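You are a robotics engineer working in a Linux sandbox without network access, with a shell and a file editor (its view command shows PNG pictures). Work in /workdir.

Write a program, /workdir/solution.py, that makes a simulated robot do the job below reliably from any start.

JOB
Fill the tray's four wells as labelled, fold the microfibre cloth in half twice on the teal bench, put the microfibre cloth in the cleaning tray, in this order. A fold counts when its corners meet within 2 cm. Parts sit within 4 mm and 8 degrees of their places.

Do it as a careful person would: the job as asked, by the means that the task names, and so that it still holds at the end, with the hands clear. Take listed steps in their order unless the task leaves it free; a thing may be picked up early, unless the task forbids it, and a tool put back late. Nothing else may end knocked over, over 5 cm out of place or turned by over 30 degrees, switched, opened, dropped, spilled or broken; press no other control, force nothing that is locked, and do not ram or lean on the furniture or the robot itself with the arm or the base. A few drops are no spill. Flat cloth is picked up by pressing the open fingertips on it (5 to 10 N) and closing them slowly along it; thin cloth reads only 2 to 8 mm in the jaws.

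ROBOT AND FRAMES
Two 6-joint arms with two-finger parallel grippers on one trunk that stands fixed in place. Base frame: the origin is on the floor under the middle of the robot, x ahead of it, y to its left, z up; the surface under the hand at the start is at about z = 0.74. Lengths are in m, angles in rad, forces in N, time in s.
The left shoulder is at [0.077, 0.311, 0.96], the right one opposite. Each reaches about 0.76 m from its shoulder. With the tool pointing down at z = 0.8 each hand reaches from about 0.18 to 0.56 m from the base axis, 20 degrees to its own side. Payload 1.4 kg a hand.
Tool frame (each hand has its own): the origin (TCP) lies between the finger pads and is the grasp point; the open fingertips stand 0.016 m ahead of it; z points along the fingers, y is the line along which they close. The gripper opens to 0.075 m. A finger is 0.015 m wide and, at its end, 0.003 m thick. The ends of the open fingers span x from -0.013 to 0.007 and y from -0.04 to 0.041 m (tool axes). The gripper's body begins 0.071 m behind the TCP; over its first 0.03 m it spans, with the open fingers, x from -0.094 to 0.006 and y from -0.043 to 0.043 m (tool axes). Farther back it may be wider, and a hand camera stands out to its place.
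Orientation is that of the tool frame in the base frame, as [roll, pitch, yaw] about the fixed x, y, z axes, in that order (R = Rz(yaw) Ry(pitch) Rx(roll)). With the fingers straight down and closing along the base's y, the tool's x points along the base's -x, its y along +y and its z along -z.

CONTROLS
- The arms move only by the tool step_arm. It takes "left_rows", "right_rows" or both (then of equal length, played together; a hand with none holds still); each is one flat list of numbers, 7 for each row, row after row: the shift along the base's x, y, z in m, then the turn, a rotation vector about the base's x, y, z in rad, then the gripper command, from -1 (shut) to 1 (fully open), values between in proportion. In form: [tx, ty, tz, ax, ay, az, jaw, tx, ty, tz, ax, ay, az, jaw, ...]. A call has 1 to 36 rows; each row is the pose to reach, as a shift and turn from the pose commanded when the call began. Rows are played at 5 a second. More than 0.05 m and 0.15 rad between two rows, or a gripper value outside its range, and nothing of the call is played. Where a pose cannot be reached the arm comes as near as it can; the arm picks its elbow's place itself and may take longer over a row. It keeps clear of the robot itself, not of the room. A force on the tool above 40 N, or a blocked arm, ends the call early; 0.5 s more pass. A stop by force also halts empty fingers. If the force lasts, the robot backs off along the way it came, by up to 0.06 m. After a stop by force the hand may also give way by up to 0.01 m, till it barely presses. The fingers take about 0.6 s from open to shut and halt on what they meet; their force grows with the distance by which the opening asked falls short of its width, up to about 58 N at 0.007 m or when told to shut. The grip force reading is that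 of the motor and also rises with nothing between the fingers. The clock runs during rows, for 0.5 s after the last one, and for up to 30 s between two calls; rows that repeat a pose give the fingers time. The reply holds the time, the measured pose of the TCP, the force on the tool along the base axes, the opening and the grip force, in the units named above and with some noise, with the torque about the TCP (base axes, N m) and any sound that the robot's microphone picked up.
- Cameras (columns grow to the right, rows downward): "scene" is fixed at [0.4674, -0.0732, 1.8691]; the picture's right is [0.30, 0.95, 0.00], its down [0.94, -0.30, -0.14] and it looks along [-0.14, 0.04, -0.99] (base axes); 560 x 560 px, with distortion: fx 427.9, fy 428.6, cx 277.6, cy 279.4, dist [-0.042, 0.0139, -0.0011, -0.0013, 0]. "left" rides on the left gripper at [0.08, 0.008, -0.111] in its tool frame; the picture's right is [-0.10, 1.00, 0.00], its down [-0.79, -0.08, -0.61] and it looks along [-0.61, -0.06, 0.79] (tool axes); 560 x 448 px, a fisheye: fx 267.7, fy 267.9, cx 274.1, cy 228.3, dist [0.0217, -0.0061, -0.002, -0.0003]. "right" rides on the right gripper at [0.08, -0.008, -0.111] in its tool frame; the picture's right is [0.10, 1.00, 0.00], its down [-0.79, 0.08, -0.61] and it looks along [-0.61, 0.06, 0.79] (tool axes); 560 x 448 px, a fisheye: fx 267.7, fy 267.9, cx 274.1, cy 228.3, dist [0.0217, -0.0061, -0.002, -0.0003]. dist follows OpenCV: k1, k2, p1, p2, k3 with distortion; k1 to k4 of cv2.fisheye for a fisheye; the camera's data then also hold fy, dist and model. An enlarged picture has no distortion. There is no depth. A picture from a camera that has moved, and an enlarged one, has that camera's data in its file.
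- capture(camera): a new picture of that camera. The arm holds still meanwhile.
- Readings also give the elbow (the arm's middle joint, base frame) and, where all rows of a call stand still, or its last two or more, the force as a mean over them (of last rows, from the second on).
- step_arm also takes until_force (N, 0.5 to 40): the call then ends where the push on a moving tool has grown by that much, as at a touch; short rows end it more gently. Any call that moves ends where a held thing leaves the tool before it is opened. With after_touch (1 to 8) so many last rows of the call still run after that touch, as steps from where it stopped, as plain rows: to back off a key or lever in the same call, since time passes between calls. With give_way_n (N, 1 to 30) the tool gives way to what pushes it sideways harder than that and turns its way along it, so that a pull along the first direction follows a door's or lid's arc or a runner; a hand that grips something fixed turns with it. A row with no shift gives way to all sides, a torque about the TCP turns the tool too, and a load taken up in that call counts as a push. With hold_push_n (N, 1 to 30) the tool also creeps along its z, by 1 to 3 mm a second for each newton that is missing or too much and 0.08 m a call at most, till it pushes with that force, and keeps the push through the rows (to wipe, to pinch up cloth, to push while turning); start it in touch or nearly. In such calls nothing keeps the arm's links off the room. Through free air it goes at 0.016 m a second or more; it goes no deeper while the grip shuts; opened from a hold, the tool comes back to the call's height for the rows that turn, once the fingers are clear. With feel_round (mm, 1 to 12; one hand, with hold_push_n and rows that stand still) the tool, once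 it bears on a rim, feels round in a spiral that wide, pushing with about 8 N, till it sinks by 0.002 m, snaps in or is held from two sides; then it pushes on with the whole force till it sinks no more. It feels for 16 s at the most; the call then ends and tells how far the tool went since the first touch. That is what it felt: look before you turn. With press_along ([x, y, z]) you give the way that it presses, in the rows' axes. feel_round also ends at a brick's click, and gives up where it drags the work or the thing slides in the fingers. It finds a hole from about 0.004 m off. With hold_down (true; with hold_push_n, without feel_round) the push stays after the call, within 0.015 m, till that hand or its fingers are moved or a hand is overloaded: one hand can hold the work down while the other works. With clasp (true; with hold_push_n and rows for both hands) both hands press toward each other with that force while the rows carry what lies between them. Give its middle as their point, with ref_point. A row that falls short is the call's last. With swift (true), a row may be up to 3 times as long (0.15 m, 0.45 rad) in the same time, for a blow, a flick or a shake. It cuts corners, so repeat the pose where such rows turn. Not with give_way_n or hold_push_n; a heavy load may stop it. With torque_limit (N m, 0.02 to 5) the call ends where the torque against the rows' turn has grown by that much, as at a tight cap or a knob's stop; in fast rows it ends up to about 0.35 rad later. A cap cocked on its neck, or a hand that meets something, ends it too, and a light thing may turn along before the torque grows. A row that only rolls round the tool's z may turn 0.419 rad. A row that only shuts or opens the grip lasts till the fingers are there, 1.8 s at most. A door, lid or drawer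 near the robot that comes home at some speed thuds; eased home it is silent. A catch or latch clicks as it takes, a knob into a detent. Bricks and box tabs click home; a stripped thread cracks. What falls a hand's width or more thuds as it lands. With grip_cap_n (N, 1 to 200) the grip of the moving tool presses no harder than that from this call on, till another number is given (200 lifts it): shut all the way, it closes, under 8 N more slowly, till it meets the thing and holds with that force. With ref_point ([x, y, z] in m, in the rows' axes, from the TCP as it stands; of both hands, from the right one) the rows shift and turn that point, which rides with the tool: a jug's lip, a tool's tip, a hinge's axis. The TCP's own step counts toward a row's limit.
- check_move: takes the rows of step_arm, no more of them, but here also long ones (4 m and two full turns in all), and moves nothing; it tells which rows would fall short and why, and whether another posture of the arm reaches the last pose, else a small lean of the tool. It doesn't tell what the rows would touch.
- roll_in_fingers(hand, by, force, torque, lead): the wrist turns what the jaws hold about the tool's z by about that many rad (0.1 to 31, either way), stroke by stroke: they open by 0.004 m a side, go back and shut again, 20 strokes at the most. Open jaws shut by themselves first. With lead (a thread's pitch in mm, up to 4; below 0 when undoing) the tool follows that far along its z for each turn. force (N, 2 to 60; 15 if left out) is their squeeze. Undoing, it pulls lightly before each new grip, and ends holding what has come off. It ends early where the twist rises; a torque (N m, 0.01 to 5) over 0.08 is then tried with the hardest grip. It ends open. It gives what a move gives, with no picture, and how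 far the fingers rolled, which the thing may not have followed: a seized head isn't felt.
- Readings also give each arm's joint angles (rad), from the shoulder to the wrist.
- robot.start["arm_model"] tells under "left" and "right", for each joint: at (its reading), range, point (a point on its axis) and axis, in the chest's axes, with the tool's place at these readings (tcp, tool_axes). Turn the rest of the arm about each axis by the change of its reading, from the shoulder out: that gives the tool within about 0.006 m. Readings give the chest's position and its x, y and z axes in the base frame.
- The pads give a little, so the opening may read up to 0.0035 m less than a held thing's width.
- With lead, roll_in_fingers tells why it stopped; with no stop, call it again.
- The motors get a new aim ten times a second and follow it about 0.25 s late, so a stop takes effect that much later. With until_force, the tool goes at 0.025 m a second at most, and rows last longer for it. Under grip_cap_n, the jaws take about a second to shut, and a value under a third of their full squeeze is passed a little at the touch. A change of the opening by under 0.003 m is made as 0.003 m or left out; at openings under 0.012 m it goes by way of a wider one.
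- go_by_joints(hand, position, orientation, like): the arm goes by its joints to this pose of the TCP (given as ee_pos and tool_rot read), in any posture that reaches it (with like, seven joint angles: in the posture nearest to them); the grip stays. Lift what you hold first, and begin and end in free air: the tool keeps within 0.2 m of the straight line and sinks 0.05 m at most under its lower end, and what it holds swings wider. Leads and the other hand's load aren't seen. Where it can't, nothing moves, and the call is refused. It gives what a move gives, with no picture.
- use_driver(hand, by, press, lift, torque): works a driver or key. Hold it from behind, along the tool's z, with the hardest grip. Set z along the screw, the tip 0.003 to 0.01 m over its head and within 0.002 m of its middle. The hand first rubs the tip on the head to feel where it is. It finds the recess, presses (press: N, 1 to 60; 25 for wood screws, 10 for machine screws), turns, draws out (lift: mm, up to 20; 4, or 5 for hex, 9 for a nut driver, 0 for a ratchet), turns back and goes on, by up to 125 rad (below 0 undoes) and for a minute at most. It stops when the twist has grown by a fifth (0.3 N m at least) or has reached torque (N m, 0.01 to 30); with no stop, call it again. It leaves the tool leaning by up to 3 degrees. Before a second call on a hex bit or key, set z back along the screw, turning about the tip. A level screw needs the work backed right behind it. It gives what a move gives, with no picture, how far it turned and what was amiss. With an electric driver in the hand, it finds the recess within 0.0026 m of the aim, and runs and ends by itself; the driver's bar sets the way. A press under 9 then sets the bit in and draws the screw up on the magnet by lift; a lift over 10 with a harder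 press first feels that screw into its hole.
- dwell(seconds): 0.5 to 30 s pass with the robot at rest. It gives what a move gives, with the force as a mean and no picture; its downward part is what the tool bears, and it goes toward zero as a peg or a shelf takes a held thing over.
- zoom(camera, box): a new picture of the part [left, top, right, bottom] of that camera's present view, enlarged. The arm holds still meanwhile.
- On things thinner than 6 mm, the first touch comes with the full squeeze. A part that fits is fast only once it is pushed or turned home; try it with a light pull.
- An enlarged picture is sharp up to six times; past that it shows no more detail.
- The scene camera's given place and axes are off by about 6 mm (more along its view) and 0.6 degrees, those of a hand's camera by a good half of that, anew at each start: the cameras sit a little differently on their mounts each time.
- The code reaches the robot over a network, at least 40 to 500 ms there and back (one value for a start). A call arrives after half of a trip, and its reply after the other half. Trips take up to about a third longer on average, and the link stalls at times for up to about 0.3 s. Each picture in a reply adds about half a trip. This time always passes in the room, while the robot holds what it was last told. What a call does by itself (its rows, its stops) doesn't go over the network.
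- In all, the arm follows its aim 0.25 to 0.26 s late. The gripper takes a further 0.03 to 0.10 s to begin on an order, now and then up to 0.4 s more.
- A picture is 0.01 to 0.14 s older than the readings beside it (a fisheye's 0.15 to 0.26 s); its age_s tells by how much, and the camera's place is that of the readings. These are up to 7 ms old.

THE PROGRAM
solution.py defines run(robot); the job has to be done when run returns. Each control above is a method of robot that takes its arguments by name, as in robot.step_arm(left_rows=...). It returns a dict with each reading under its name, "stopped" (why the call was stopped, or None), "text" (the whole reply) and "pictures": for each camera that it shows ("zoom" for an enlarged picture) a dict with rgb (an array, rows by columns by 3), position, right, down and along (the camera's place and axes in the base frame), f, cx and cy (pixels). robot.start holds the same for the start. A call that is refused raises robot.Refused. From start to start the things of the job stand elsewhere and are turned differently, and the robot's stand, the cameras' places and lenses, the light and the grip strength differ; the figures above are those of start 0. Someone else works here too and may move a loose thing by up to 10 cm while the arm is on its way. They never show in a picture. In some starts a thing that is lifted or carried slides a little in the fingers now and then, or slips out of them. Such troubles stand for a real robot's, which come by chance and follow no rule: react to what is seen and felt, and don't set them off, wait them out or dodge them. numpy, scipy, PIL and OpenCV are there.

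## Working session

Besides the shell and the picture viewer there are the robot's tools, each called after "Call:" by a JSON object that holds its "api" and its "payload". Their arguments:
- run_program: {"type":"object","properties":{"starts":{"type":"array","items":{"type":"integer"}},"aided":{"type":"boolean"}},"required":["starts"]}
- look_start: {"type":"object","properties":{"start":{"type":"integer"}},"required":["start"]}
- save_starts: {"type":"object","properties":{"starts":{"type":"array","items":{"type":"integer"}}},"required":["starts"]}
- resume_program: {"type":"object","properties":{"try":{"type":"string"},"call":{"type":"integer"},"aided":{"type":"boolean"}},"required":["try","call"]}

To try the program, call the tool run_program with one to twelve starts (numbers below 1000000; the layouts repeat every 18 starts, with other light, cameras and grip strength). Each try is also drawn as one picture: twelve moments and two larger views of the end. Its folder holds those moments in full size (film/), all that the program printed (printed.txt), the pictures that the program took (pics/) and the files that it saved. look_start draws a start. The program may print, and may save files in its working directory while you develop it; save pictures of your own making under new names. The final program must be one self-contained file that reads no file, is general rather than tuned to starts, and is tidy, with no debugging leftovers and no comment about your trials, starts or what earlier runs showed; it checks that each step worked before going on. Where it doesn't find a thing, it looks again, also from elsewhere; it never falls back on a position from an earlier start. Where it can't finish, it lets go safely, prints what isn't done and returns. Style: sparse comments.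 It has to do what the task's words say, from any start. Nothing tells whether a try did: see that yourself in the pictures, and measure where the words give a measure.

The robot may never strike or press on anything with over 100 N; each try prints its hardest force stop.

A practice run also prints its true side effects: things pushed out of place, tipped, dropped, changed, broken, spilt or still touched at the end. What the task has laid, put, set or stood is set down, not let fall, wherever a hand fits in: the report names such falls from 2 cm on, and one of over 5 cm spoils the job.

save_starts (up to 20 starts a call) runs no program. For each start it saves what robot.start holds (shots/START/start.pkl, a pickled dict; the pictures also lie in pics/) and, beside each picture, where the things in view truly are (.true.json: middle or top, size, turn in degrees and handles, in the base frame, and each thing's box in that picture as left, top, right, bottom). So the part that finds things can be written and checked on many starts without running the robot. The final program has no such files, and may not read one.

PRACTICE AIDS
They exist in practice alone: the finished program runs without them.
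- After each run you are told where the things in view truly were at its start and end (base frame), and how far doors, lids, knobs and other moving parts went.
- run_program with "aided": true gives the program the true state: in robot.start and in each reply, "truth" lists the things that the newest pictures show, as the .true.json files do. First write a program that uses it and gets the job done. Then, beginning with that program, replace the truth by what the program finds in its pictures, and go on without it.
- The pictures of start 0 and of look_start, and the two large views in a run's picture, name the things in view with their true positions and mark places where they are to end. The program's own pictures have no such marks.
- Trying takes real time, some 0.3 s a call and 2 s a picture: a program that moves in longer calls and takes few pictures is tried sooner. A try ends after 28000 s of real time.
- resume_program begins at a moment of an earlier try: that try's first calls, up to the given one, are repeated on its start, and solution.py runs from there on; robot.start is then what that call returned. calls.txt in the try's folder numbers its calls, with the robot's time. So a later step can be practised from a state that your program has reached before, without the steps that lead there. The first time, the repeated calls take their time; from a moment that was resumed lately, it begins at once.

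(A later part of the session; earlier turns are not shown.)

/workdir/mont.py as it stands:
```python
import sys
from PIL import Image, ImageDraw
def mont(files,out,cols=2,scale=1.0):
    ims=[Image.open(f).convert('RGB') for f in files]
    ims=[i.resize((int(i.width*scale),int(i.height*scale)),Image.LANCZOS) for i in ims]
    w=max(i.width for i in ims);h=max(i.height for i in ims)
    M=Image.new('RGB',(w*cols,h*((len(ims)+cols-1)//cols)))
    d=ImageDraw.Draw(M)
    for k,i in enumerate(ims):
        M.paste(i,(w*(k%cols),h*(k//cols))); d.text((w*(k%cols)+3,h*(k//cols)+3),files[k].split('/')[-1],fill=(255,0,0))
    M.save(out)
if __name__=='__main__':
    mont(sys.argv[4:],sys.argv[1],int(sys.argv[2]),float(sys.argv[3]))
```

```bash
cd /workdir; cat src/50_room.py src/55_wells.py; cat harness.py
```

```text
# ---------------------------------------------------------------- the room

def hand_points(jaw):
    """Points on the hand's surface, in tool axes."""
    z = np.linspace(0.017, -0.06, 9)
    front = np.interp(z, [-0.06, -0.035, 0.017], [-0.094, -0.05, -0.004])
    thick = np.interp(z, [-0.06, -0.01, 0.017], [0.025, 0.0065, 0.0035])
    fingers = [np.c_[0.008 + (front - 0.008) * share, side * (jaw / 2 + face * thick), z]
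               for side in (-1, 1) for face in (0, 1) for share in np.linspace(0, 1, 5)]
    body = [[x, y, -0.068] for x in np.linspace(-0.095, 0.007, 7) for y in np.linspace(-0.045, 0.045, 6)]
    wrist = [[-0.044, 0, z] + r * circle(10) for z, r in ((-0.1, 0.03), (-0.13, 0.03), (-0.16, 0.03), (-0.2, 0.045))]
    camera = [[0.087 + x, y, -0.121 + z] for x in (-0.013, 0.013) for y in (-0.02, 0, 0.02) for z in (-0.013, 0.013)]
    return np.vstack([*fingers, body, *wrist, camera, np.linspace([-0.016, 0, -0.13], [0.075, 0, -0.12], 6)])


def platform_distance(points):
    return np.maximum(points[..., 0] - 0.165, np.maximum(np.abs(points[..., 1]) - 0.44, points[..., 2] - 0.885))


class Room:
    """What is known of the bench and of what is on it."""

    def __init__(self, rig):
        self.rig, self.things, self.tray = rig, the_things(), None
        view = rig.scene
        labels = ndimage.label(ndimage.binary_opening(teal(view.rgb), iterations=2))[0]
        sizes = np.bincount(labels.ravel())
        pixels = np.argwhere((labels > 0) & (sizes[labels] > 0.2 * sizes[1:].max()))[::3, ::-1]
        self.sides = ConvexHull(view.ground(pixels)[:, :2]).equations

    def margin(self, points):
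        """How far points lie inside the bench's edges."""
        return -(points[..., :2] @ self.sides[:, :2].T + self.sides[:, 2]).max(-1)

    def floor(self, points):
        z = np.where(self.tray.distance(points * [1, 1, 0] + BENCH * UP) < 0, BENCH + Tray.FLOOR, BENCH)
        return np.where((self.margin(points) > -0.005) & (points[:, 1] > self.tray.p[1] - 0.21), z, np.nan)

    def placed(self, but=None):
        return [thing for thing in self.things if thing.foot is not None and thing is not but]

    def clearance(self, points, but=None):
        gaps = [thing.distance(points).min() for thing in self.placed(but)]
        return min(*gaps, self.tray.distance(points).min(), platform_distance(points).min())

    def hand_clearance(self, poses, but=None):
        points = np.vstack([p + hand_points(jaw) @ R.T for p, R, jaw in poses])
        return self.clearance(points, but) if points[:, 2].min() > BENCH - 0.002 else -1.0

    def set_tray(self, tray):
        self.tray = tray
        for thing in self.things:
            if thing.stowed:
                thing.foot = tray.place(Tray.WELLS[thing.well]) - Tray.DEPTH * UP

    def find_tray(self):
        for _ in range(3):
            self.rig.park(*self.rig.arms)
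            for tray in [self.tray] * (self.tray is not None) + tray_guesses(self.rig.overhead())[:4]:
                if self.margin(tray.p) > 0 and tray.fit(self.rig.overhead(tray.bounds(0.01)), self.placed(), 0.012):
                    return self.set_tray(tray)
        raise Trouble('the tray is not to be seen')

    def find(self, things):
        """Look for things from above: where they were, then all over the bench."""
        for thing in things:
            if thing.foot is not None and self.tray.distance(thing.foot) < 0.01 and self.in_well(thing):
                thing.stowed, thing.axis = True, UP
                self.set_tray(self.tray)
        things = [thing for thing in things if not thing.stowed]
        known = [thing.bounds(0.03) for thing in things if thing.foot is not None]
        square = 0.2 * np.array([[1, 1, 0], [1, -1, 0], [-1, 1, 0], [-1, -1, 0]])
        areas = [[x, y, BENCH] + square for y in (0.33, 0, -0.33) for x in (0.36, 0.66)]
        if known:
            areas.insert(0, np.vstack(known))
        best = {thing: (0.0, None, UP) for thing in things}
        for area in areas:
            missing = [thing for thing in things if best[thing][0] < 0.75]
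            if missing:
                view = self.rig.overhead(area)
            for thing in missing:
                best[thing] = max([best[thing], *thing.guesses(view, self.floor)], key=lambda guess: guess[0])
        for thing in things:
            _, thing.foot, thing.axis = best[thing]

    def in_well(self, thing):
        """Whether the scene camera shows a thing in its well."""
        there = copy.copy(thing)
        there.foot, there.axis = self.tray.place(Tray.WELLS[thing.well]) - Tray.DEPTH * UP, UP
        seat, spans = there.foot, shifts(0.004, X, Y)
        there.fit(self.rig.overhead(there.bounds(0.02)), spans, spans, sunk=True, least=(0, 0))
        share, likeness = there.quality
        return norm(there.foot - seat) < 0.0045 and (likeness > 0.65 or share > 0.6 and likeness > 0.25)

    def free_spots(self, thing):
        """Flat, free places that both hands reach, the best first."""
        grid = np.array([[x, y, BENCH] for x in np.arange(0.3, 0.53, 0.015) for y in np.arange(-0.14, 0.2, 0.015)])
        view = self.rig.overhead(grid)
        patches = view.project(grid[:, None] + np.vstack([r * circle(12) for r in (0.008, 0.018, 0.028, 0.036)]))
        shade = sample(cv2.GaussianBlur(np.log(view.rgb[..., 1].astype(np.float32) + 8), (0, 0), 3), patches)
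        bare, cloth = (sample(mask.astype(np.float32), patches).mean(1) for mask in (teal(view.rgb), yellow(view.rgb)))
        far = np.max([norm((grid - arm.shoulder)[:, :2]) for arm in self.rig.arms], axis=0)
        costs = 3 * np.ptp(shade, axis=1) * (cloth > 0.5) + 0.1 * (cloth > 0.5) + 4 * np.maximum(far - 0.47, 0) + 0.3 * far
        fit = [i for i in np.argsort(costs) if (max(bare[i], cloth[i]) > 0.95 or norm(thing.middle() - grid[i]) < 0.06)
               and self.margin(grid[i]) > 0.045 and self.clearance(grid[i:i + 1] + 0.01 * UP, thing) > 0.075]
        spots = []
        for i in fit:
            if all(norm(grid[i] - spot) > 0.04 for spot in spots):
                spots.append(grid[i] + LAYER * cloth[i] * UP)
        return spots[:4]
# ---------------------------------------------------------------- filling the wells

DIP = 0.0016


def align(a, b):
    """The smallest rotation that takes direction a to b."""
    axis = np.cross(a, b)
    return rot(unit(axis) * np.arctan2(norm(axis), a @ b))


def backed(pose, height=0.895, least=0.03):
    """A pose drawn back along the fingers, and up, to a height."""
    p, R, jaw = pose
    way = unit(UP - 1.5 * R[:, 2])
    return p + way * max(height - p[2], least) / way[2], R, jaw


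def reaches(arm, poses, spare=0.005):
    q = None
    for p, R, _ in poses:
        q = arm.joints(p + spare * unit(p - arm.shoulder), R, q)
        if q is None:
            return False
    return True


def withdraw(rig, arm):
    """Back a hand away along its fingers."""
    pose = arm.state()
    try:
        rig.play({arm: line(pose, backed(pose), 0.015)}, rest=0)
    except OutOfReach:
        rig.rise(arm)


def awkwardness(arm, pose):
    yaw, tilt = yaw_tilt(pose[1])
    return 0.3 * abs(wrap(yaw - bearing(pose[0] - arm.shoulder))) + abs(tilt - 0.2)


class Hold:
    """A thing in a hand, as it is or as it will be."""

    def __init__(self, room, arm, thing, pose):
        self.room, self.rig, self.arm, self.thing = room, room.rig, arm, thing
        self.take_seat(*pose[:2])

    def take_seat(self, p, R):
        self.foot, self.axis = (self.thing.foot - p) @ R, self.thing.axis @ R

    def pose_for(self, foot, R):
        return foot - R @ self.foot, R, 0.0

    def upright(self, R):
        return align(R @ self.axis, UP) @ R

    def depth(self):
        """How deep the foot can go into a well with the fingertips clear of the rim."""
        return min(Tray.DEPTH, norm(self.foot) - TIP - 0.005)

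    def near(self, foot, R):
        """The pose for the foot's place, leaning out as far as the reach needs."""
        out = unit(at(foot - self.arm.shoulder, 0))
        poses = [self.pose_for(foot, rot(lean * np.cross(out, UP)) @ R) for lean in np.arange(0, 0.16, 0.03)]
        return next((pose for pose in poses if reaches(self.arm, [pose])), poses[0])

    def clearance(self, poses):
        """How far the hand and the thing stay from all else on a way."""
        skin = self.foot + self.thing.shape.points[::2] @ align(UP, self.axis).T
        points = np.vstack([p + skin @ R.T for p, R, _ in poses])
        return min(self.room.hand_clearance([(p, R, self.thing.girth) for p, R, _ in poses], self.thing),
                   self.room.clearance(points, self.thing) if points[:, 2].min() > BENCH - 0.003 else -1.0)

    def endings(self, R, foot, standing, into, spare):
        """Poses that put the thing down at a place, standing or lying across the robot; the best first."""
        if standing:
            ends = [self.pose_for(foot, rot(yaw * UP) @ self.upright(R)) for yaw in np.arange(24) * np.pi / 12]
        else:
            turns_ = [rot((yaw - bearing(R @ self.axis)) * UP) @ R for yaw in np.pi + np.arange(-3, 4) * np.pi / 12]
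            ends = [self.pose_for(foot + self.thing.girth / 2 * UP - self.thing.hold * T @ self.axis, T) for T in turns_]
        rated = []
        for p, T, _ in ends:
            opened = p, T, self.thing.girth + 0.008
            if reaches(self.arm, [opened, backed(opened)], 0.005 + 3 * spare):
                room = self.room.hand_clearance([opened] + line(opened, backed(opened), 0.02), self.thing)
                if room > 0.001:
                    blind = into * abs(wrap(yaw_tilt(T)[0] - bearing(self.room.tray.R[:, 0])))
                    rated.append((awkwardness(self.arm, opened) + 0.4 * blind + 60 * max(0.015 - room, 0), (p, T, 0.0)))
        return sorted(rated, key=lambda entry: entry[0])

    def way(self, start, foot, standing=True, into=False, spare=0.0):
        """The lowest clear way from a pose to just over a place, with its cost, or None."""
        for cost, end in self.endings(start[1], foot - into * self.depth() * UP, standing, into, spare)[:3]:
            over = end[0] + (0.025 + into * self.depth()) * UP
            lead_in = [-0.07 * self.room.tray.R[:, 0], -0.07 * self.room.tray.R[:, 0], np.zeros(3)] if into else [np.zeros(3)] * 3
            for height, lead in zip((0.048 if into else 0.035, 0.075, 0.125), lead_in):
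                lifted = at(start[0], max(start[0][2], BENCH + height - (start[1] @ self.foot)[2]))
                high = at(over + lead, max(over[2], BENCH + height - (end[1] @ self.foot)[2]))
                if not reaches(self.arm, [(lifted, start[1], 0)]):
                    lifted = lifted - 0.025 * unit(at(lifted - self.arm.shoulder, 0))
                out = at(lifted - self.arm.shoulder, 0)
                keys = [(start[0], start[1], 0.0), (lifted, start[1], 0.0),
                        (lifted + unit(out) * np.clip(0.22 - norm(out), 0, 0.03), start[1], 0.0),
                        (high, *end[1:]), (over + lead, *end[1:]), (over, *end[1:])]
                path = route([key for key, before in zip(keys, [None] + keys)
                              if before is None or norm(key[0] - before[0]) > 0.001 or key[1] is not before[1]], step=0.02)
                if (self.clearance(path) > 0.001 + spare / 2 and self.clearance(path[2:-3] or path) > 0.009 + spare
                        and reaches(self.arm, path[::2] + path[-1:], 0.002 + spare)):
                    return cost + 2 * height, path
        return None

    def holds(self):
        return 0.65 * self.thing.girth < self.arm.opening < self.thing.girth + 0.009

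    def check(self, stop=None):
        if not self.holds():
            raise Trouble(f'the {self.thing.name} is not in the hand')
        if stop:
            raise Trouble(f'the hand was stopped: {stop}')

    def follow(self):
        p, R = self.arm.pose()
        self.thing.foot, self.thing.axis = p + R @ self.foot, R @ self.axis

    def inspect(self, also=np.zeros((0, 3)), slid=0.006, sunk=False):
        """See how the thing sits in the fingers; returns the picture."""
        self.check()
        self.follow()
        view = self.rig.look(self.arm, np.vstack([self.thing.bounds(0.012), also]))
        p, R = self.arm.pose()
        across = np.cross(R[:, 1], self.thing.axis)
        priors = np.vstack([shifts(0.005, across, self.thing.axis), shifts(0.0007, R[:, 1]), turns(0.1, R[:, 1]),
                            turns(0.015, across)])
        flat = 1 - (self.arm.opening + 0.0022) / self.thing.girth
        squash = np.eye(3) - flat * (flat > 0.08) * (np.outer(R[:, 1], R[:, 1]) - 0.5 * np.outer(across, across))
        for span in (slid, 0.018, 0.04):
            spans = np.vstack([shifts(span / 2, across), shifts(span, self.thing.axis), turns(min(15 * span, 0.5), R[:, 1])])
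            if self.thing.fit(view, spans, priors, p, sunk, squash, (0.58 if span < 0.03 else 0.42, 0.15)):
                self.take_seat(p, R)
                return view
        dump('inspect',view,self.thing,(p,R),self.arm.opening,sunk)
        raise Trouble(f'the {self.thing.name} does not sit in the fingers')

    def carry(self, path):
        self.check(self.rig.play({self.arm: path}))
        self.follow()

    def release(self):
        arm = self.arm
        self.follow()
        self.rig.relax(arm)
        self.rig.grip({arm: arm.opening}, 1, 0, free=False)
        self.rig.grip({arm: self.thing.girth + 0.008}, 3, 2, free=False)
        withdraw(self.rig, arm)

    def set_down(self, foot, standing, look=True):
        arm = self.arm
        if look:
            self.inspect()
        R = self.upright(arm.pose()[1]) if standing else arm.pose()[1]
        if not standing:
            foot = at(self.thing.foot, foot[2] + self.thing.girth / 2)
        goal = self.near(foot + 0.004 * UP, R)
        self.check(self.rig.move(arm, *goal, step=0.008))
        self.rig.settle({arm: goal}, 0.002, 2)
        self.press(at(arm.pose()[0] + R @ self.foot, foot[2] - 0.001), R, -1.5 * UP)
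        self.release()

    def put_back(self, spot):
        """Set the thing down where it came from, or else on what lies under it."""
        self.follow()
        try:
            if self.room.tray.distance(self.thing.foot) < 0.012:
                self.carry(line(self.arm.state(), self.near(at(self.thing.foot, BENCH + 0.045), self.arm.pose()[1]), 0.006))
            for standing in (True, False):
                way = self.way(self.arm.state(), spot, standing)
                if way:
                    self.carry(way[1])
                    return self.set_down(spot, standing, look=False)
            self.set_down(at(self.thing.foot, BENCH + Tray.FLOOR), self.thing.axis[2] > 0.7, look=False)
        except Trouble:
            self.release()

    def sight_well(self, span):
        """The well's mouth, seen in one picture with the thing in the fingers."""
        tray = copy.copy(self.room.tray)
        view = self.inspect(tray.place(Tray.WELLS[[0, -1]] + [[0, -0.02, 0], [0, 0.03, 0]]), span)
        if not any(tray.fit(view, self.room.placed(), wide, 0.004) for wide in (span, 0.015)):
            raise Trouble('the tray is no longer where it was')
        self.room.set_tray(Tray(tray.p, bearing(tray.R[:, 0])))
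        return tray.place(Tray.WELLS[self.thing.well])

    def leaning(self):
        """The hand's orientation with the thing leaning back, so that one side of its foot dips; and its heading."""
        R = self.upright(self.arm.pose()[1])
        ahead = heading(yaw_tilt(R)[0])
        return rot(2 * DIP / self.thing.girth * np.cross(ahead, UP)) @ R, ahead

    def hover(self, mouth, within):
        R, ahead = self.leaning()
        goal = self.near(mouth + 0.005 * ahead + (DIP + 0.003) * UP, R)
        if norm(goal[0] - self.arm.pose()[0]) > 0.004:
            self.check(self.rig.move(self.arm, *goal, step=0.006))
        self.rig.settle({self.arm: goal}, within, 3)

    def press(self, foot, R, force):
        """Bring the foot toward a place, where it is to bear on what it meets with a force."""
        arm = self.arm
        aims = arm.aims(line(arm.state(), self.near(foot, R), 0.003, 0.03, 5))
        lead = arm.strain(force, self.foot)
        rows = [(aim + lead * min(1, (k + 1) / 3), jaw) for k, (aim, jaw) in enumerate(aims + aims[-1:] * 2)]
        self.check(self.rig.send({arm: rows}, free=False))
        self.follow()

    def slip_in(self, mouth):
        """Dip the foot's edge into the well, draw it to the wall and stand the thing up; tells whether it sank."""
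        R, ahead = self.leaning()
        self.press(mouth + 0.0045 * ahead, R, -0.8 * UP)
        say('     ',np.round((self.thing.foot-mouth)*1e3,1),'tilt',np.round(np.degrees(self.thing.axis[:2]),1),np.round(self.arm.edge(),1))
        if (self.thing.foot - mouth) @ ahead < -0.0015:
            return False
        for pull in (0.5, 1.2, 2.0):
            self.press(mouth - 0.001 * ahead - 0.002 * UP, R, -pull * ahead - (1 + pull) * UP)
            say('     ',np.round((self.thing.foot-mouth)*1e3,1),'tilt',np.round(np.degrees(self.thing.axis[:2]),1),np.round(self.arm.edge(),1))
            if (self.thing.foot - mouth) @ ahead < -0.009:
                return False
            if self.thing.foot[2] < mouth[2] - 0.0015:
                break
        self.press(at(mouth, min(self.thing.foot[2], mouth[2]) - 0.006), self.upright(R), -0.5 * ahead - 3 * UP)
        return self.thing.foot[2] < mouth[2] - 0.004 and norm((self.thing.foot - mouth)[:2]) < 0.011

    def sink(self, mouth):
        """Push the thing to the well's floor; tells whether it is seen to stand there."""
        goal = mouth - self.depth() * UP
        for push in (2, 5):
            self.press(goal, self.upright(self.arm.pose()[1]), -push * UP)
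            if self.thing.foot[2] < goal[2] + 0.003:
                break
        say('bottom',np.round((self.thing.foot-mouth)*1e3,1),'tilt',np.round(np.degrees(self.thing.axis[:2]),1),self.arm.force)
        self.inspect(sunk=True)
        say('  seen',np.round((self.thing.foot-mouth)*1e3,1),'tilt',np.round(np.degrees(self.thing.axis[:2]),1),np.round(self.thing.quality,2),truth(self.rig,self.thing))
        return self.thing.foot[2] < mouth[2] - 0.011 and self.thing.axis[2] > 0.985

    def insert(self):
        rig, arm, thing = self.rig, self.arm, self.thing
        rig.look(arm)
        mouth = self.sight_well(0.008)
        for _ in range(6):
            self.hover(mouth, 0.002)
            mouth = self.sight_well(0.004)
            self.hover(mouth, 0.001)
            self.follow(); say('settled',np.round((self.thing.foot-mouth)*1e3,1),'tilt',np.round(np.degrees(self.thing.axis[:2]),1),'q',np.round(self.thing.quality,2),'seat',np.round(self.foot*1e3,1))
            if self.slip_in(mouth) and self.sink(mouth):
                break
            self.check(rig.move(arm, *self.near(at(thing.foot, mouth[2] + 0.014), arm.pose()[1]), step=0.006))
            mouth = self.sight_well(0.006)
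        else:
            raise Trouble(f'the {thing.name} does not go into its well')
        self.release()
        thing.foot, thing.axis = mouth - Tray.DEPTH * UP, UP
        spans = np.vstack([shifts(0.004, X, Y), shifts(0.024, UP)])
        view=rig.look(arm, thing.bounds(0.02)); save(view,'in%d'%thing.well)
        if thing.fit(view, spans, np.vstack([shifts(0.002, X, Y), shifts(0.01, UP)]), sunk=True):
            thing.stowed = thing.quality[0] > 0.5 and norm(thing.foot - mouth + Tray.DEPTH * UP) < 0.008
        say('stowed',thing.stowed,np.round((thing.foot - mouth + Tray.DEPTH * UP)*1e3,1),np.round(thing.quality,2),truth(rig,thing))


def grasps(room, arm, thing):
    """Poses that take a thing, each with its cost; the best first."""
    jaw, spot = 2 * thing.shape.widest + 0.018, thing.foot + thing.hold * thing.axis
    if thing.axis[2] > 0.9:
        yaws, tilts = bearing(spot - arm.shoulder) + np.arange(-7, 8) * np.pi / 12, np.arange(-0.25, 1.0, 0.15)
    else:
        yaws, tilts = bearing(thing.axis) + np.array([0, np.pi]), (-0.6, -0.3, 0.0, 0.3, 0.6, 0.82)
    rated = []
    for R in (tool(yaw, tilt) for yaw in yaws for tilt in tilts):
        p = spot + 0.003 * R[:, 0]
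        if thing.axis[2] < 0.9:
            p = spot - toe(R) - (thing.girth / 2 - 0.002) * UP * min(1, 0.012 / (thing.girth / 2 - 0.002))
        pose = p, R, jaw
        if norm((p - arm.shoulder)[:2]) < 0.5 + 0.27 * abs(yaw_tilt(R)[1]):
            path = [pose] + line(pose, backed(pose), 0.02)
            room_ = min(room.hand_clearance(path, thing), room.hand_clearance(path) + 0.012)
            if room_ > 0.004:
                rated.append((awkwardness(arm, pose) + 60 * max(0.018 - room_, 0), pose))
    for cost, pose in sorted(rated, key=lambda entry: entry[0]):
        if reaches(arm, [pose, backed(pose)]):
            yield cost, pose


def plan_move(room, arm, thing, foot, standing=True, into=False, limit=np.inf):
    """A grasp from which the arm can bring the thing to a place, or None."""
    plans = []
    for tried, (cost, pose) in enumerate(grasps(room, arm, thing)):
        if cost > limit or tried > (6 if plans else 24):
            break
        way = Hold(room, arm, thing, pose).way(pose, foot, standing, into, 0.005)
        if way and cost + way[0] < limit:
            plans.append((cost + way[0], pose, way[1]))
    for _, pose, path in sorted(plans, key=lambda plan: plan[0])[:4]:
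        near = [(p - 0.012 * unit(p * [1, 1, 0]), R, jaw) for p, R, jaw in (backed(pose), pose)]
        if reaches(arm, near, 0) and room.rig.allows(arm, near + path[1::len(path) // 20 + 1]):
            return pose
    return None


def pick_up(room, arm, thing, pose):
    """Take a thing, with close looks on the way whether it is still where it was."""
    rig = room.rig

    def aim_again(span):
        middle, axis = thing.middle(), thing.axis
        view=rig.look(arm, thing.bounds(span + 0.005))
        if not thing.fit_at_rest(view, span):
            dump('rest',view,thing,span); say(thing.quality,truth(rig,thing))
            raise Trouble(f'the {thing.name} is no longer where it was')
        turn = align(axis, thing.axis)
        return thing.middle() + turn @ (pose[0] - middle), turn @ pose[1], pose[2]

    def go(goal, step):
        if rig.move(arm, *goal, step=step):
            raise Trouble(f'the hand was stopped on its way to the {thing.name}')

    rig.rise(arm, height=0.89)
    rig.swing({arm: backed(pose)})
    rig.look(arm)
    pose = aim_again(0.009)
    go(backed(pose, thing.bounds()[:, 2].max() - thing.shape.widest + 0.025), 0.02)
    pose = aim_again(0.005)
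    rig.settle({arm: backed(pose, arm.pose()[0][2] - 0.001, 0)}, 0.002, 2)
    go(pose, 0.012)
    rig.settle({arm: pose}, 0.001, 3)
    stop = rig.grip({arm: 0.0}, 3, 5, free=False, grip_cap_n=thing.squeeze)
    return Hold(room, arm, thing, arm.pose()), stop


def bring(room, arm, thing, pose, foot, standing=True, into=False):
    hold, origin = None, at(thing.middle(), BENCH)
    try:
        hold, stop = pick_up(room, arm, thing, pose)
        origin = at(thing.middle(), thing.foot[2] if thing.axis[2] > 0.9 else BENCH)
        say('picked',thing.name,arm.name,'open %.1f'%(arm.opening*1e3),'grip',arm.grip,'seat',np.round(hold.foot*1e3,1),np.round(np.degrees(hold.axis),1))
        hold.check(stop)
        way = hold.way(arm.state(), foot, standing, into)
        if way is None:
            raise Trouble(f'there is no free way for the {thing.name}')
        hold.carry(way[1])
        if into:
            checkpoint(hold,room.rig,'w%d'%thing.well)
            hold.insert()
        else:
            hold.set_down(foot, standing)
        say('seat',np.round(hold.foot*1e3,1),np.round(np.degrees(hold.axis),1))
    except Trouble:
        if hold and hold.holds():
            hold.put_back(origin)
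        else:
            room.rig.grip({arm: pose[2]}, free=False)
            withdraw(room.rig, arm)
        raise


def advance(room, thing):
    """Bring a thing into its well, or else to where the right hand can take it there."""
    left, right = room.rig.arms
    well = room.tray.place(Tray.WELLS[thing.well])
    pose = plan_move(room, right, thing, well, into=True, limit=1.6)
    if pose:
        return bring(room, right, thing, pose, well, into=True)
    spots = room.free_spots(thing)
    for standing in (True, False)[:1 + (thing.axis[2] < 0.9)]:
        for spot in spots:
            for arm in sorted(room.rig.arms, key=lambda arm: norm(thing.foot - arm.shoulder)):
                pose = plan_move(room, arm, thing, spot, standing)
                if pose:
                    return bring(room, arm, thing, pose, spot, standing)
    raise OutOfReach(f'no hand can take the {thing.name}')


def fill_wells(room):
    rig = room.rig
    for _ in range(30):
        waiting = [thing for thing in room.things if not thing.stowed and thing.setbacks < 6]
        if not waiting:
            break
        rig.park(*rig.arms)
        room.find(waiting)
        thing = min(waiting, key=lambda thing: thing.setbacks // 2)
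        say('==',thing.name,None if thing.foot is None else np.round(thing.middle()*1e3).astype(int),np.round(thing.axis,2),truth(rig,thing),'t',rig.robot.t); checkpoint(room,rig,'s%d'%_)
        try:
            if thing.foot is None:
                raise Trouble(f'the {thing.name} is not to be seen')
            if not thing.stowed:
                advance(room, thing)
        except Trouble as trouble:
            print(f'Trying again: {trouble}.'); say('TROUBLE',trouble)
            thing.setbacks += 1
            room.find_tray()
    missing = [thing.name for thing in room.things if not thing.stowed]
    if missing:
        raise Trouble('not in its well: ' + ', '.join(missing))
import pickle, numpy as np, time, traceback, os, glob
np.set_printoptions(precision=4,suppress=True,linewidth=200)
def say(*a):
    with open('dev.txt','a') as f: print(*a,file=f)
class Spy:
    def __init__(s,r): s.r=r; s.start=r.start; s.Refused=r.Refused; s.n=0; s.truth={}; s.t=0; s.keep(r.start)
    def keep(s,x):
        for t in x.get('truth',[]) or []: s.truth[t['name']]=t
        s.t=x.get('t',s.t)
    def __getattr__(s,name):
        if name.startswith('__'): raise AttributeError(name)
        f=getattr(s.r,name)
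        def g(**k):
            x=f(**k); s.n+=1; s.keep(x); s.last=x
            extra=[l for l in x['text'].split('\n') if not l.startswith(('t:','left_','right_','chest','left joints','right joints','taken','every row')) and 'times;' not in l and not l.startswith('stops so far')]
            if extra: say(f'   [{s.n} {name} t={s.t}]',extra)
            return x
        return g
def checkpoint(obj,rig,tag):
    r=rig.robot; rig.robot=None
    pickle.dump(obj,open(f'cp_{tag}.pkl','wb')); rig.robot=r
    say('CHECKPOINT',tag,'call',r.n,'t',r.t)
def restore(robot,path):
    obj=pickle.load(open('/workdir/runs/'+path,'rb')); rig=getattr(obj,'rig',obj); rig.robot=Spy(robot)
    import core
    for a in rig.arms: a.__dict__.setdefault('friction',core.FRICTION)
    return obj
def save(view,name):
    import cv2
    cv2.imwrite(name+'.png',view.rgb[...,::-1])
def st(arm,tag=''):
    from core import yaw_tilt
    p,R=arm.pose()
    say(f'{tag} {arm.name[0]} p',p,'yt',np.round(np.degrees(yaw_tilt(R)),1),'roll %.1f'%np.degrees(R[2,1]),'F',arm.force,'open %.1f g %.1f'%(arm.opening*1e3,arm.grip),'lag',np.round((arm.aim-arm.q)*1e3))
def corners(rig): return np.array(rig.robot.truth['microfibre cloth']['own_corners'])
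def truth(rig,th):
    t=rig.robot.truth.get(th.name); return 'true %s tilt %s'%(np.round(np.array(t['centre'])*1e3).astype(int),t.get('tilt')) if t else '-'
def dump(tag,*objs):
    n=len(glob.glob('dump_*')); pickle.dump(objs,open(f'dump_{n}_{tag}.pkl','wb'))
def cloth_truth(rig,th,fresh=False,tag=None):
    from core import rot,UP,at,BENCH
    if fresh or tag:
        t=rig.robot.truth.get('microfibre cloth'); c=np.array(t['centre'] if t else [0.45,0.08,0.74])
        v=rig.overhead(at(c,0.75)+np.array([[0.17,0.17,0],[-0.17,-0.17,0],[0.17,-0.17,0],[-0.17,0.17,0]]))
        if tag: save(v,tag)
    if 'microfibre cloth' not in rig.robot.truth: return '-'
    C=corners(rig); D=np.round((C-C.mean(0))@rot(th*UP)*1e3).astype(int); G=np.linalg.norm(C[:,None]-C[None],axis=-1)*1e3
    return 'max %2d pairs %2d %2d along %s across %s up %s mid %s'%(G.max(),G[0,3],G[1,2],D[:,0],D[:,1],np.round((C[:,2]-BENCH)*1e3).astype(int),np.round(C.mean(0)[:2]*1e3).astype(int))
def startno(): return int(os.getcwd().split('start')[-1].split('_')[0])
def guarded(f):
    def run(robot):
        try: f(robot)
        except Exception: say(traceback.format_exc()[-700:])
    return run
def load(robot,run,tag):
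    p=sorted(glob.glob('/workdir/runs/%s_start%d/cp_%s.pkl'%(run,startno(),tag)))[-1]
    obj=pickle.load(open(p,'rb')); first=obj[0] if isinstance(obj,tuple) else obj; getattr(first,'rig',first).robot=Spy(robot); return obj
def rel(rig,tag,pic=None):
    from core import bearing
    cloth_truth(rig,0,True,pic); C=corners(rig); c=np.array(rig.robot.truth['microfibre cloth']['centre'])
    say(tag,'open %.1f'%(rig.right.opening*1e3),'hd %d'%np.degrees(bearing(C.mean(0)-c)),cloth_truth(rig,bearing(C.mean(0)-c)-0.73))
```

```bash
cd /workdir; for s in 379 380 381 385 387 384 388 382; do echo "== $s"; grep -E "^(STRIP|pinched|arch|level|hang|END|AGAIN|pleat|took|TRAY)" runs/158_start$s/dev.txt | cut -c1-210; done
```

```text
== 379
pinched 3.2 3.2
STRIP [472.  83.] [131. 319.  70.  47.] False max 320 pairs  5 15 along [  6 -14   2   6] across [ 161 -156 -160  156] up [1 1 1 3] mid [496 140]
pinched 3.2 max 298 pairs 10  8 along [-1  0  8 -7] across [ 150 -145 -148  142] up [1 1 3 3] mid [482 116]
arch 0.052 sep 270 apex 18 42 clear 20
level 62 true [-122. -130.  133.  123.] seen [-129.5  133.3] off -1.1 hands -0.4 open 2.5
hang [[-11, 33, 32, -23], [16, 31, 40, 5], [-155, -126, -120, -141]] [ 5. 34. 40. 19.]
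END [374.  66.] [158. 145.   7.  25.] False max 39 pairs 21 22 along [ 10 -11  11 -10] across [-12  18  14 -20] up [1 1 1 1] mid [436 139]
took open 8.6 hd 51 max 39 pairs 20 17 along [ 11 -10   6  -8] across [-11  19  13 -20] up [1 1 1 1] mid [429 145]
TRAY open 64.1 hd 142 max 33 pairs 17 20 along [10 -9  6 -6] across [ -8  18   4 -15] up [6 5 6 5] mid [ 337 -213]
== 380
pinched 3.7 3.0
STRIP [470.  48.] [142. 312.  67.  45.] True max 319 pairs  4  2 along [-1  1  2 -2] across [ 160 -157 -159  157] up [1 1 3 3] mid [497 112]
pinched 4.0 max 309 pairs  3  3 along [-3  4  2 -3] across [ 155 -154 -154  152] up [1 1 3 3] mid [488  87]
arch 0.052 sep 290 apex 8 15 clear 12
arch 0.064 sep 271 apex 18 19 clear 4
arch 0.078 sep 250 apex 16 30 clear 20
AGAIN the fingers missed the open edge
pleat [449.  15.] [141. 203.  65.  29.] False max 251 pairs  3  9 along [-1 -5  4  2] across [ 126 -124 -125  124] up [1 1 2 2] mid [478  76]
pleat [450.  23.] [146. 259.  68.  37.] True max 273 pairs  2 10 along [-1 -5  5  0] across [ 137 -137 -135  135] up [1 1 2 2] mid [476  89]
pleat [446.  27.] [144. 298.  69.  42.] True max 315 pairs  2  7 along [-1 -2  3  0] across [ 157 -153 -159  156] up [1 1 3 3] mid [474  92]
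pinched 3.0 max 309 pairs  2  6 along [ 0  0 -1  1] across [ 154 -150 -156  153] up [1 1 3 3] mid [466  75]
arch 0.052 sep 283 apex -39 22 clear 1
arch 0.064 sep 262 apex -36 32 clear 4
arch 0.078 sep 182 apex -65 37 clear 1
AGAIN the open edge does not rise
pleat [437.   1.] [122. 200.  68.  28.] False max 248 pairs  4  5 along [-8  9  4 -5] across [ 124 -122 -124  122] up [1 1 2 2] mid [459  58]
pleat [429.  10.] [143. 291.  71.  40.] True max 317 pairs  4  4 along [-1  1 -3  3] across [ 157 -157 -159  159] up [1 1 2 2] mid [450  77]
pleat [424.  14.] [144. 306.  71.  43.] True max 318 pairs  2  3 along [-1  1 -2  2] across [ 159 -159 -158  159] up [1 1 3 2] mid [447  81]
END [424.  14.] [306. 144. -20.  43.] True max 318 pairs  2  3 along [-159  159  158 -159] across [-4  4  1 -2] up [1 1 3 2] mid [447  81]
took open 3.9 hd 70 max 318 pairs  3  3 along [-111  111  109 -109] across [ 114 -115 -115  116] up [1 1 3 2] mid [444  78]
TRAY open 50.0 hd 164 max 315 pairs  5  7 along [-102  105   99 -102] across [ 114 -118 -115  120] up [5 1 3 6] mid [ 272 -232]
== 381
pinched 3.2 2.9
STRIP [475.  46.] [141. 317.  67.  45.] True max 317 pairs  4  2 along [-1  2  4 -5] across [ 159 -158 -158  157] up [1 1 3 3] mid [502 110]
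pinched 8.7 max 311 pairs 11  2 along [-11  14  16 -20] across [ 157 -154 -153  150] up [1 1 2 3] mid [490  80]
arch 0.052 sep 291 apex -17 15 clear 1
arch 0.064 sep 273 apex -17 30 clear 2
arch 0.078 sep 260 apex -18 36 clear 3
AGAIN the open edge does not rise
pleat [451.  13.] [134. 248.  66.  35.] False max 289 pairs  7 10 along [ 6 -1 -3 -2] across [ 142 -137 -147  142] up [1 1 2 2] mid [476  73]
pleat [446.  22.] [145. 304.  66.  42.] True max 316 pairs  7  2 along [ 5 -1 -1 -2] across [ 157 -157 -158  158] up [1 1 3 2] mid [475  86]
pleat [445.  25.] [146. 313.  66.  45.] True max 317 pairs  6  3 along [ 3 -1  1 -3] across [ 159 -159 -159  159] up [1 1 3 2] mid [475  90]
pinched 3.2 max 310 pairs  6  2 along [ 0  2  3 -6] across [ 155 -155 -154  154] up [1 1 3 2] mid [464  66]
arch 0.052 sep 287 apex -16 22 clear 3
arch 0.064 sep 274 apex -16 32 clear 10
arch 0.078 sep 246 apex -12 50 clear 16
AGAIN the fingers missed the open edge
pleat [435.  16.] [147. 236.  71.  32.] False max 235 pairs  5  5 along [ 2 -2  3 -3] across [ 116 -118 -116  118] up [1 1 2 2] mid [459  84]
pleat [431.  21.] [148. 307.  72.  44.] True max 309 pairs  5  5 along [ 3 -3  2 -3] across [ 153 -155 -153  155] up [1 1 2 2] mid [454  89]
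END [431.  21.] [307. 149. -20.  44.] True max 309 pairs  5  5 along [-153  155  153 -155] across [-1  1  6 -6] up [1 1 2 2] mid [454  89]
took open 2.2 hd 73 max 311 pairs  6  5 along [-100  102  104 -106] across [ 117 -118 -114  114] up [1 1 2 3] mid [452  86]
== 385
pinched 3.7 3.7
STRIP [476.  72.] [141. 315.  68.  45.] True max 318 pairs  3  2 along [-1  0  1  0] across [ 160 -158 -158  156] up [1 1 3 3] mid [503 137]
pinched 3.7 max 303 pairs  3  4 along [-3  5  1 -2] across [ 152 -151 -150  149] up [1 1 3 3] mid [494 113]
arch 0.052 sep 276 apex -9 38 clear 4
arch 0.064 sep 255 apex -10 51 clear 8
arch 0.078 sep 233 apex -14 56 clear 7
AGAIN the open edge does not rise
pleat [468.  49.] [139. 240.  64.  33.] True max 252 pairs  2  3 along [-3  3  1 -1] across [ 126 -126 -125  125] up [1 1 3 2] mid [495 113]
pleat [467.  57.] [143. 303.  66.  43.] True max 298 pairs  2  3 along [ 0  1 -2  1] across [ 150 -149 -149  148] up [2 1 3 2] mid [494 122]
pleat [470.  59.] [143. 314.  67.  45.] True max 312 pairs  2  4 along [ 0  1 -2  1] across [ 156 -155 -156  155] up [1 1 2 2] mid [496 125]
pinched 5.3 max 302 pairs  3  3 along [-3  4  1 -1] across [ 151 -151 -151  150] up [1 1 2 3] mid [485  94]
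arch 0.052 sep 273 apex 2 35 clear 12
arch 0.064 sep 251 apex 0 49 clear 14
level 50 true [-110. -111.  116.  116.] seen [-110.1  118.2] off 1.1 hands -7.0 open 2.2
hang [[-20, 10, 38, -38], [-32, 5, 8, -20], [-149, -117, -114, -149]] [ 1. 33. 36.  1.]
END [367.  66.] [144. 153.  13.  25.] False max 53 pairs 34  2 along [ 24 -12 -11  -1] across [-26  13  15  -3] up [1 1 2 1] mid [435 145]
took open 4.6 hd 49 max 56 pairs 35  2 along [ 25 -12 -13  -1] across [-26  13  15  -2] up [1 1 1 1] mid [434 140]
TRAY open 64.2 hd 118 max 82 pairs 35 29 along [ 23  -4 -31  12] across [-33  13  26  -6] up [24  5  5  5] mid [ 366 -181]
== 387
pinched 3.1 3.1
STRIP [473.  76.] [139. 316.  67.  45.] True max 320 pairs  4  3 along [-1  1  1 -2] across [ 160 -157 -160  157] up [1 1 3 3] mid [500 140]
pinched 5.4 max 306 pairs  3  2 along [-2  2  1 -2] across [ 153 -151 -153  150] up [1 1 2 3] mid [488 116]
arch 0.052 sep 281 apex 17 26 clear 8
arch 0.064 sep 263 apex 16 31 clear 10
arch 0.078 sep 246 apex 11 46 clear 38
level 64 true [-82. -89. 122. 120.] seen [-29.4 122.7] off 43.6 hands -43.3 open 2.4
AGAIN the clamp is not on the middle of the open edge
pleat [470.  81.] [116. 185.  45.  28.] False max 235 pairs 10  3 along [-60  56  56 -52] across [ 103  -99 -101   97] up [1 1 3 3] mid [472 101]
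pleat [442.  58.] [135. 283.  63.  38.] False max 318 pairs  6  6 along [-3  3  1 -1] across [ 159 -153 -160  154] up [1 1 1 3] mid [464 124]
pleat [443.  68.] [141. 312.  63.  43.] True max 323 pairs  7  6 along [-1  0 -1  1] across [ 162 -155 -161  155] up [1 1 1 3] mid [472 132]
pinched 6.5 max 302 pairs  6  5 along [-4  5  2 -2] across [ 152 -147 -151  146] up [1 1 2 3] mid [464 108]
arch 0.052 sep 271 apex -3 35 clear 24
level 56 true [-126. -132.  127.  123.] seen [-131.   127.6] off -4.7 hands 2.5 open 2.4
hang [[-2, 28, 40, -23], [4, 33, 31, 7], [-151, -108, -106, -141]] [11. 54. 56. 21.]
END [362.  81.] [142. 149.  11.  23.] False max 35 pairs 21  8 along [ 16 -10  -2  -4] across [-13  11   9  -6] up [4 1 2 1] mid [422 165]
took open 5.8 hd 56 max 34 pairs 21  4 along [16 -8 -5 -3] across [-14  10   8  -5] up [3 1 2 1] mid [418 163]
TRAY open 63.6 hd 122 max 34 pairs 18 11 along [ 17  -4 -13   0] across [-12  10   6  -4] up [ 9  5 10  5] mid [ 355 -187]
== 384
pinched 2.9 2.9
STRIP [469.  47.] [137. 318.  67.  45.] True max 318 pairs  4  3 along [-2  2  4 -4] across [ 160 -157 -159  157] up [1 1 3 3] mid [497 109]
pinched 4.3 max 304 pairs  3  3 along [-6  6  6 -6] across [ 152 -149 -152  149] up [1 1 3 3] mid [485  82]
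arch 0.052 sep 268 apex 8 42 clear 34
level 69 true [-125. -127.  134.  132.] seen [-126.7  134.8] off 1.0 hands 0.5 open 2.5
hang [[3, 50, 50, -19], [29, 30, 33, 27], [-152, -124, -121, -140]] [ 7. 35. 38. 19.]
END [390.  74.] [163. 140.   7.  23.] True max 28 pairs 23  9 along [  5   3   9 -18] across [-1  1 -5  5] up [1 2 3 1] mid [457 153]
took open 7.6 hd 55 max 24 pairs 22  9 along [  6   6   5 -16] across [ 0  1 -8  6] up [1 3 6 1] mid [446 151]
TRAY open 50.4 hd 130 max 13 pairs  9 11 along [ 6  4 -7 -2] across [ 3 -1  0 -2] up [ 7  8 10  5] mid [ 388 -223]
== 388
pinched 4.0 3.2
STRIP [473.  74.] [140. 317.  67.  46.] True max 318 pairs  4  2 along [ 0  1  1 -2] across [ 160 -158 -159  157] up [1 1 3 3] mid [499 139]
pinched 4.8 max 306 pairs  4  2 along [-4  5  4 -5] across [ 154 -151 -152  150] up [1 1 3 3] mid [488 112]
arch 0.052 sep 271 apex -1 41 clear 29
level 60 true [-125. -128.  131.  130.] seen [-127.3  131.8] off -0.7 hands -3.8 open 2.7
hang [[1, 55, 65, -17], [21, 25, 29, 20], [-156, -123, -116, -146]] [ 9. 42. 49. 19.]
END [370.  67.] [159. 154.  13.  25.] True max 27 pairs 27  1 along [  9   3   4 -16] across [-6  2  2  2] up [1 3 4 1] mid [426 160]
took open 3.2 hd 54 max 27 pairs 27  6 along [ 11   5  -1 -15] across [-4 -1  0  5] up [1 4 6 1] mid [424 154]
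TRAY open 50.4 hd 116 max 24 pairs 24 11 along [ 10   7  -4 -12] across [-4 -1 -2  7] up [ 5  7 10  5] mid [ 256 -179]
== 382
pinched 3.1 2.7
STRIP [477.  80.] [140. 313.  67.  45.] True max 319 pairs  4  1 along [ 0  1  1 -1] across [ 160 -158 -159  157] up [1 1 2 3] mid [503 144]
pinched 3.7 max 302 pairs  4  4 along [ 2  0 -4  2] across [ 152 -150 -150  148] up [1 1 3 3] mid [490 112]
arch 0.052 sep 281 apex 10 28 clear 23
level 65 true [-130. -134.  123.  127.] seen [-131.3  128.1] off -4.6 hands 2.0 open 2.7
hang [[-4, 48, 53, -18], [26, 28, 13, 17], [-153, -127, -127, -144]] [14. 40. 40. 23.]
END [368.  77.] [145. 144.   7.  23.] False max 18 pairs 13 15 along [  3   3   5 -10] across [ 2  6 -9  0] up [2 4 6 1] mid [432 151]
took open 5.1 hd 47 max 14 pairs 10 14 along [ 3  3  1 -7] across [ 3  5 -9  0] up [3 4 6 1] mid [428 150]
TRAY open 49.6 hd 116 max 16 pairs  2 16 along [ 2  3 -6  0] across [  3   4 -10   3] up [ 6  8 10  5] mid [ 275 -145]
```

```bash
cd /workdir; ls runs/158_start380/ | head -40; cat zm.sh
```

```text
arch.png
arch_m.png
calls.txt
cp_f1.pkl
cp_f2.pkl
cp_o.pkl
dev.txt
dump_0_arch.pkl
dump_1_arch.pkl
dump_2_arch.pkl
dump_3_arch.pkl
dump_4_arch.pkl
dump_5_arch.pkl
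e.png
edge159.png
edge167.png
edge176.png
edge78.png
edge86.png
edge94.png
film
film.png
pics
pl0.png
pl1.png
pl2.png
printed.txt
solution.py
strip.png
t0.png
t2.png
t3.png
#!/bin/bash
# zm.sh N cols scale names...
n=$1; c=$2; s=$3; shift 3; rm -f /workdir/tmp/m.png
python /workdir/mont.py /workdir/tmp/m.png $c $s $(for r in $(ls -d /workdir/runs/* | tail -$n); do for f in "$@"; do echo $r/$f.png; done; done)
```

```bash
cd /workdir; for s in 379 382 384 385 387 388; do ls runs/158_start$s/edge*.png | sort -V | tr '\n' ' '; echo; done; python mont.py tmp/m.png 4 0.7 $(for s in 379 385 387 382 384 388; do ls runs/158_start$s/edge*.png | sort -V | tail -1; echo runs/158_start$s/e.png; done)
```

```text
runs/158_start379/edge93.png runs/158_start379/edge107.png 
runs/158_start382/edge90.png runs/158_start382/edge103.png 
runs/158_start384/edge96.png runs/158_start384/edge109.png 
runs/158_start385/edge97.png runs/158_start385/edge104.png runs/158_start385/edge111.png runs/158_start385/edge165.png runs/158_start385/edge172.png runs/158_start385/edge184.png 
runs/158_start387/edge101.png runs/158_start387/edge109.png runs/158_start387/edge117.png runs/158_start387/edge130.png runs/158_start387/edge178.png runs/158_start387/edge192.png 
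runs/158_start388/edge79.png runs/158_start388/edge92.png 
```

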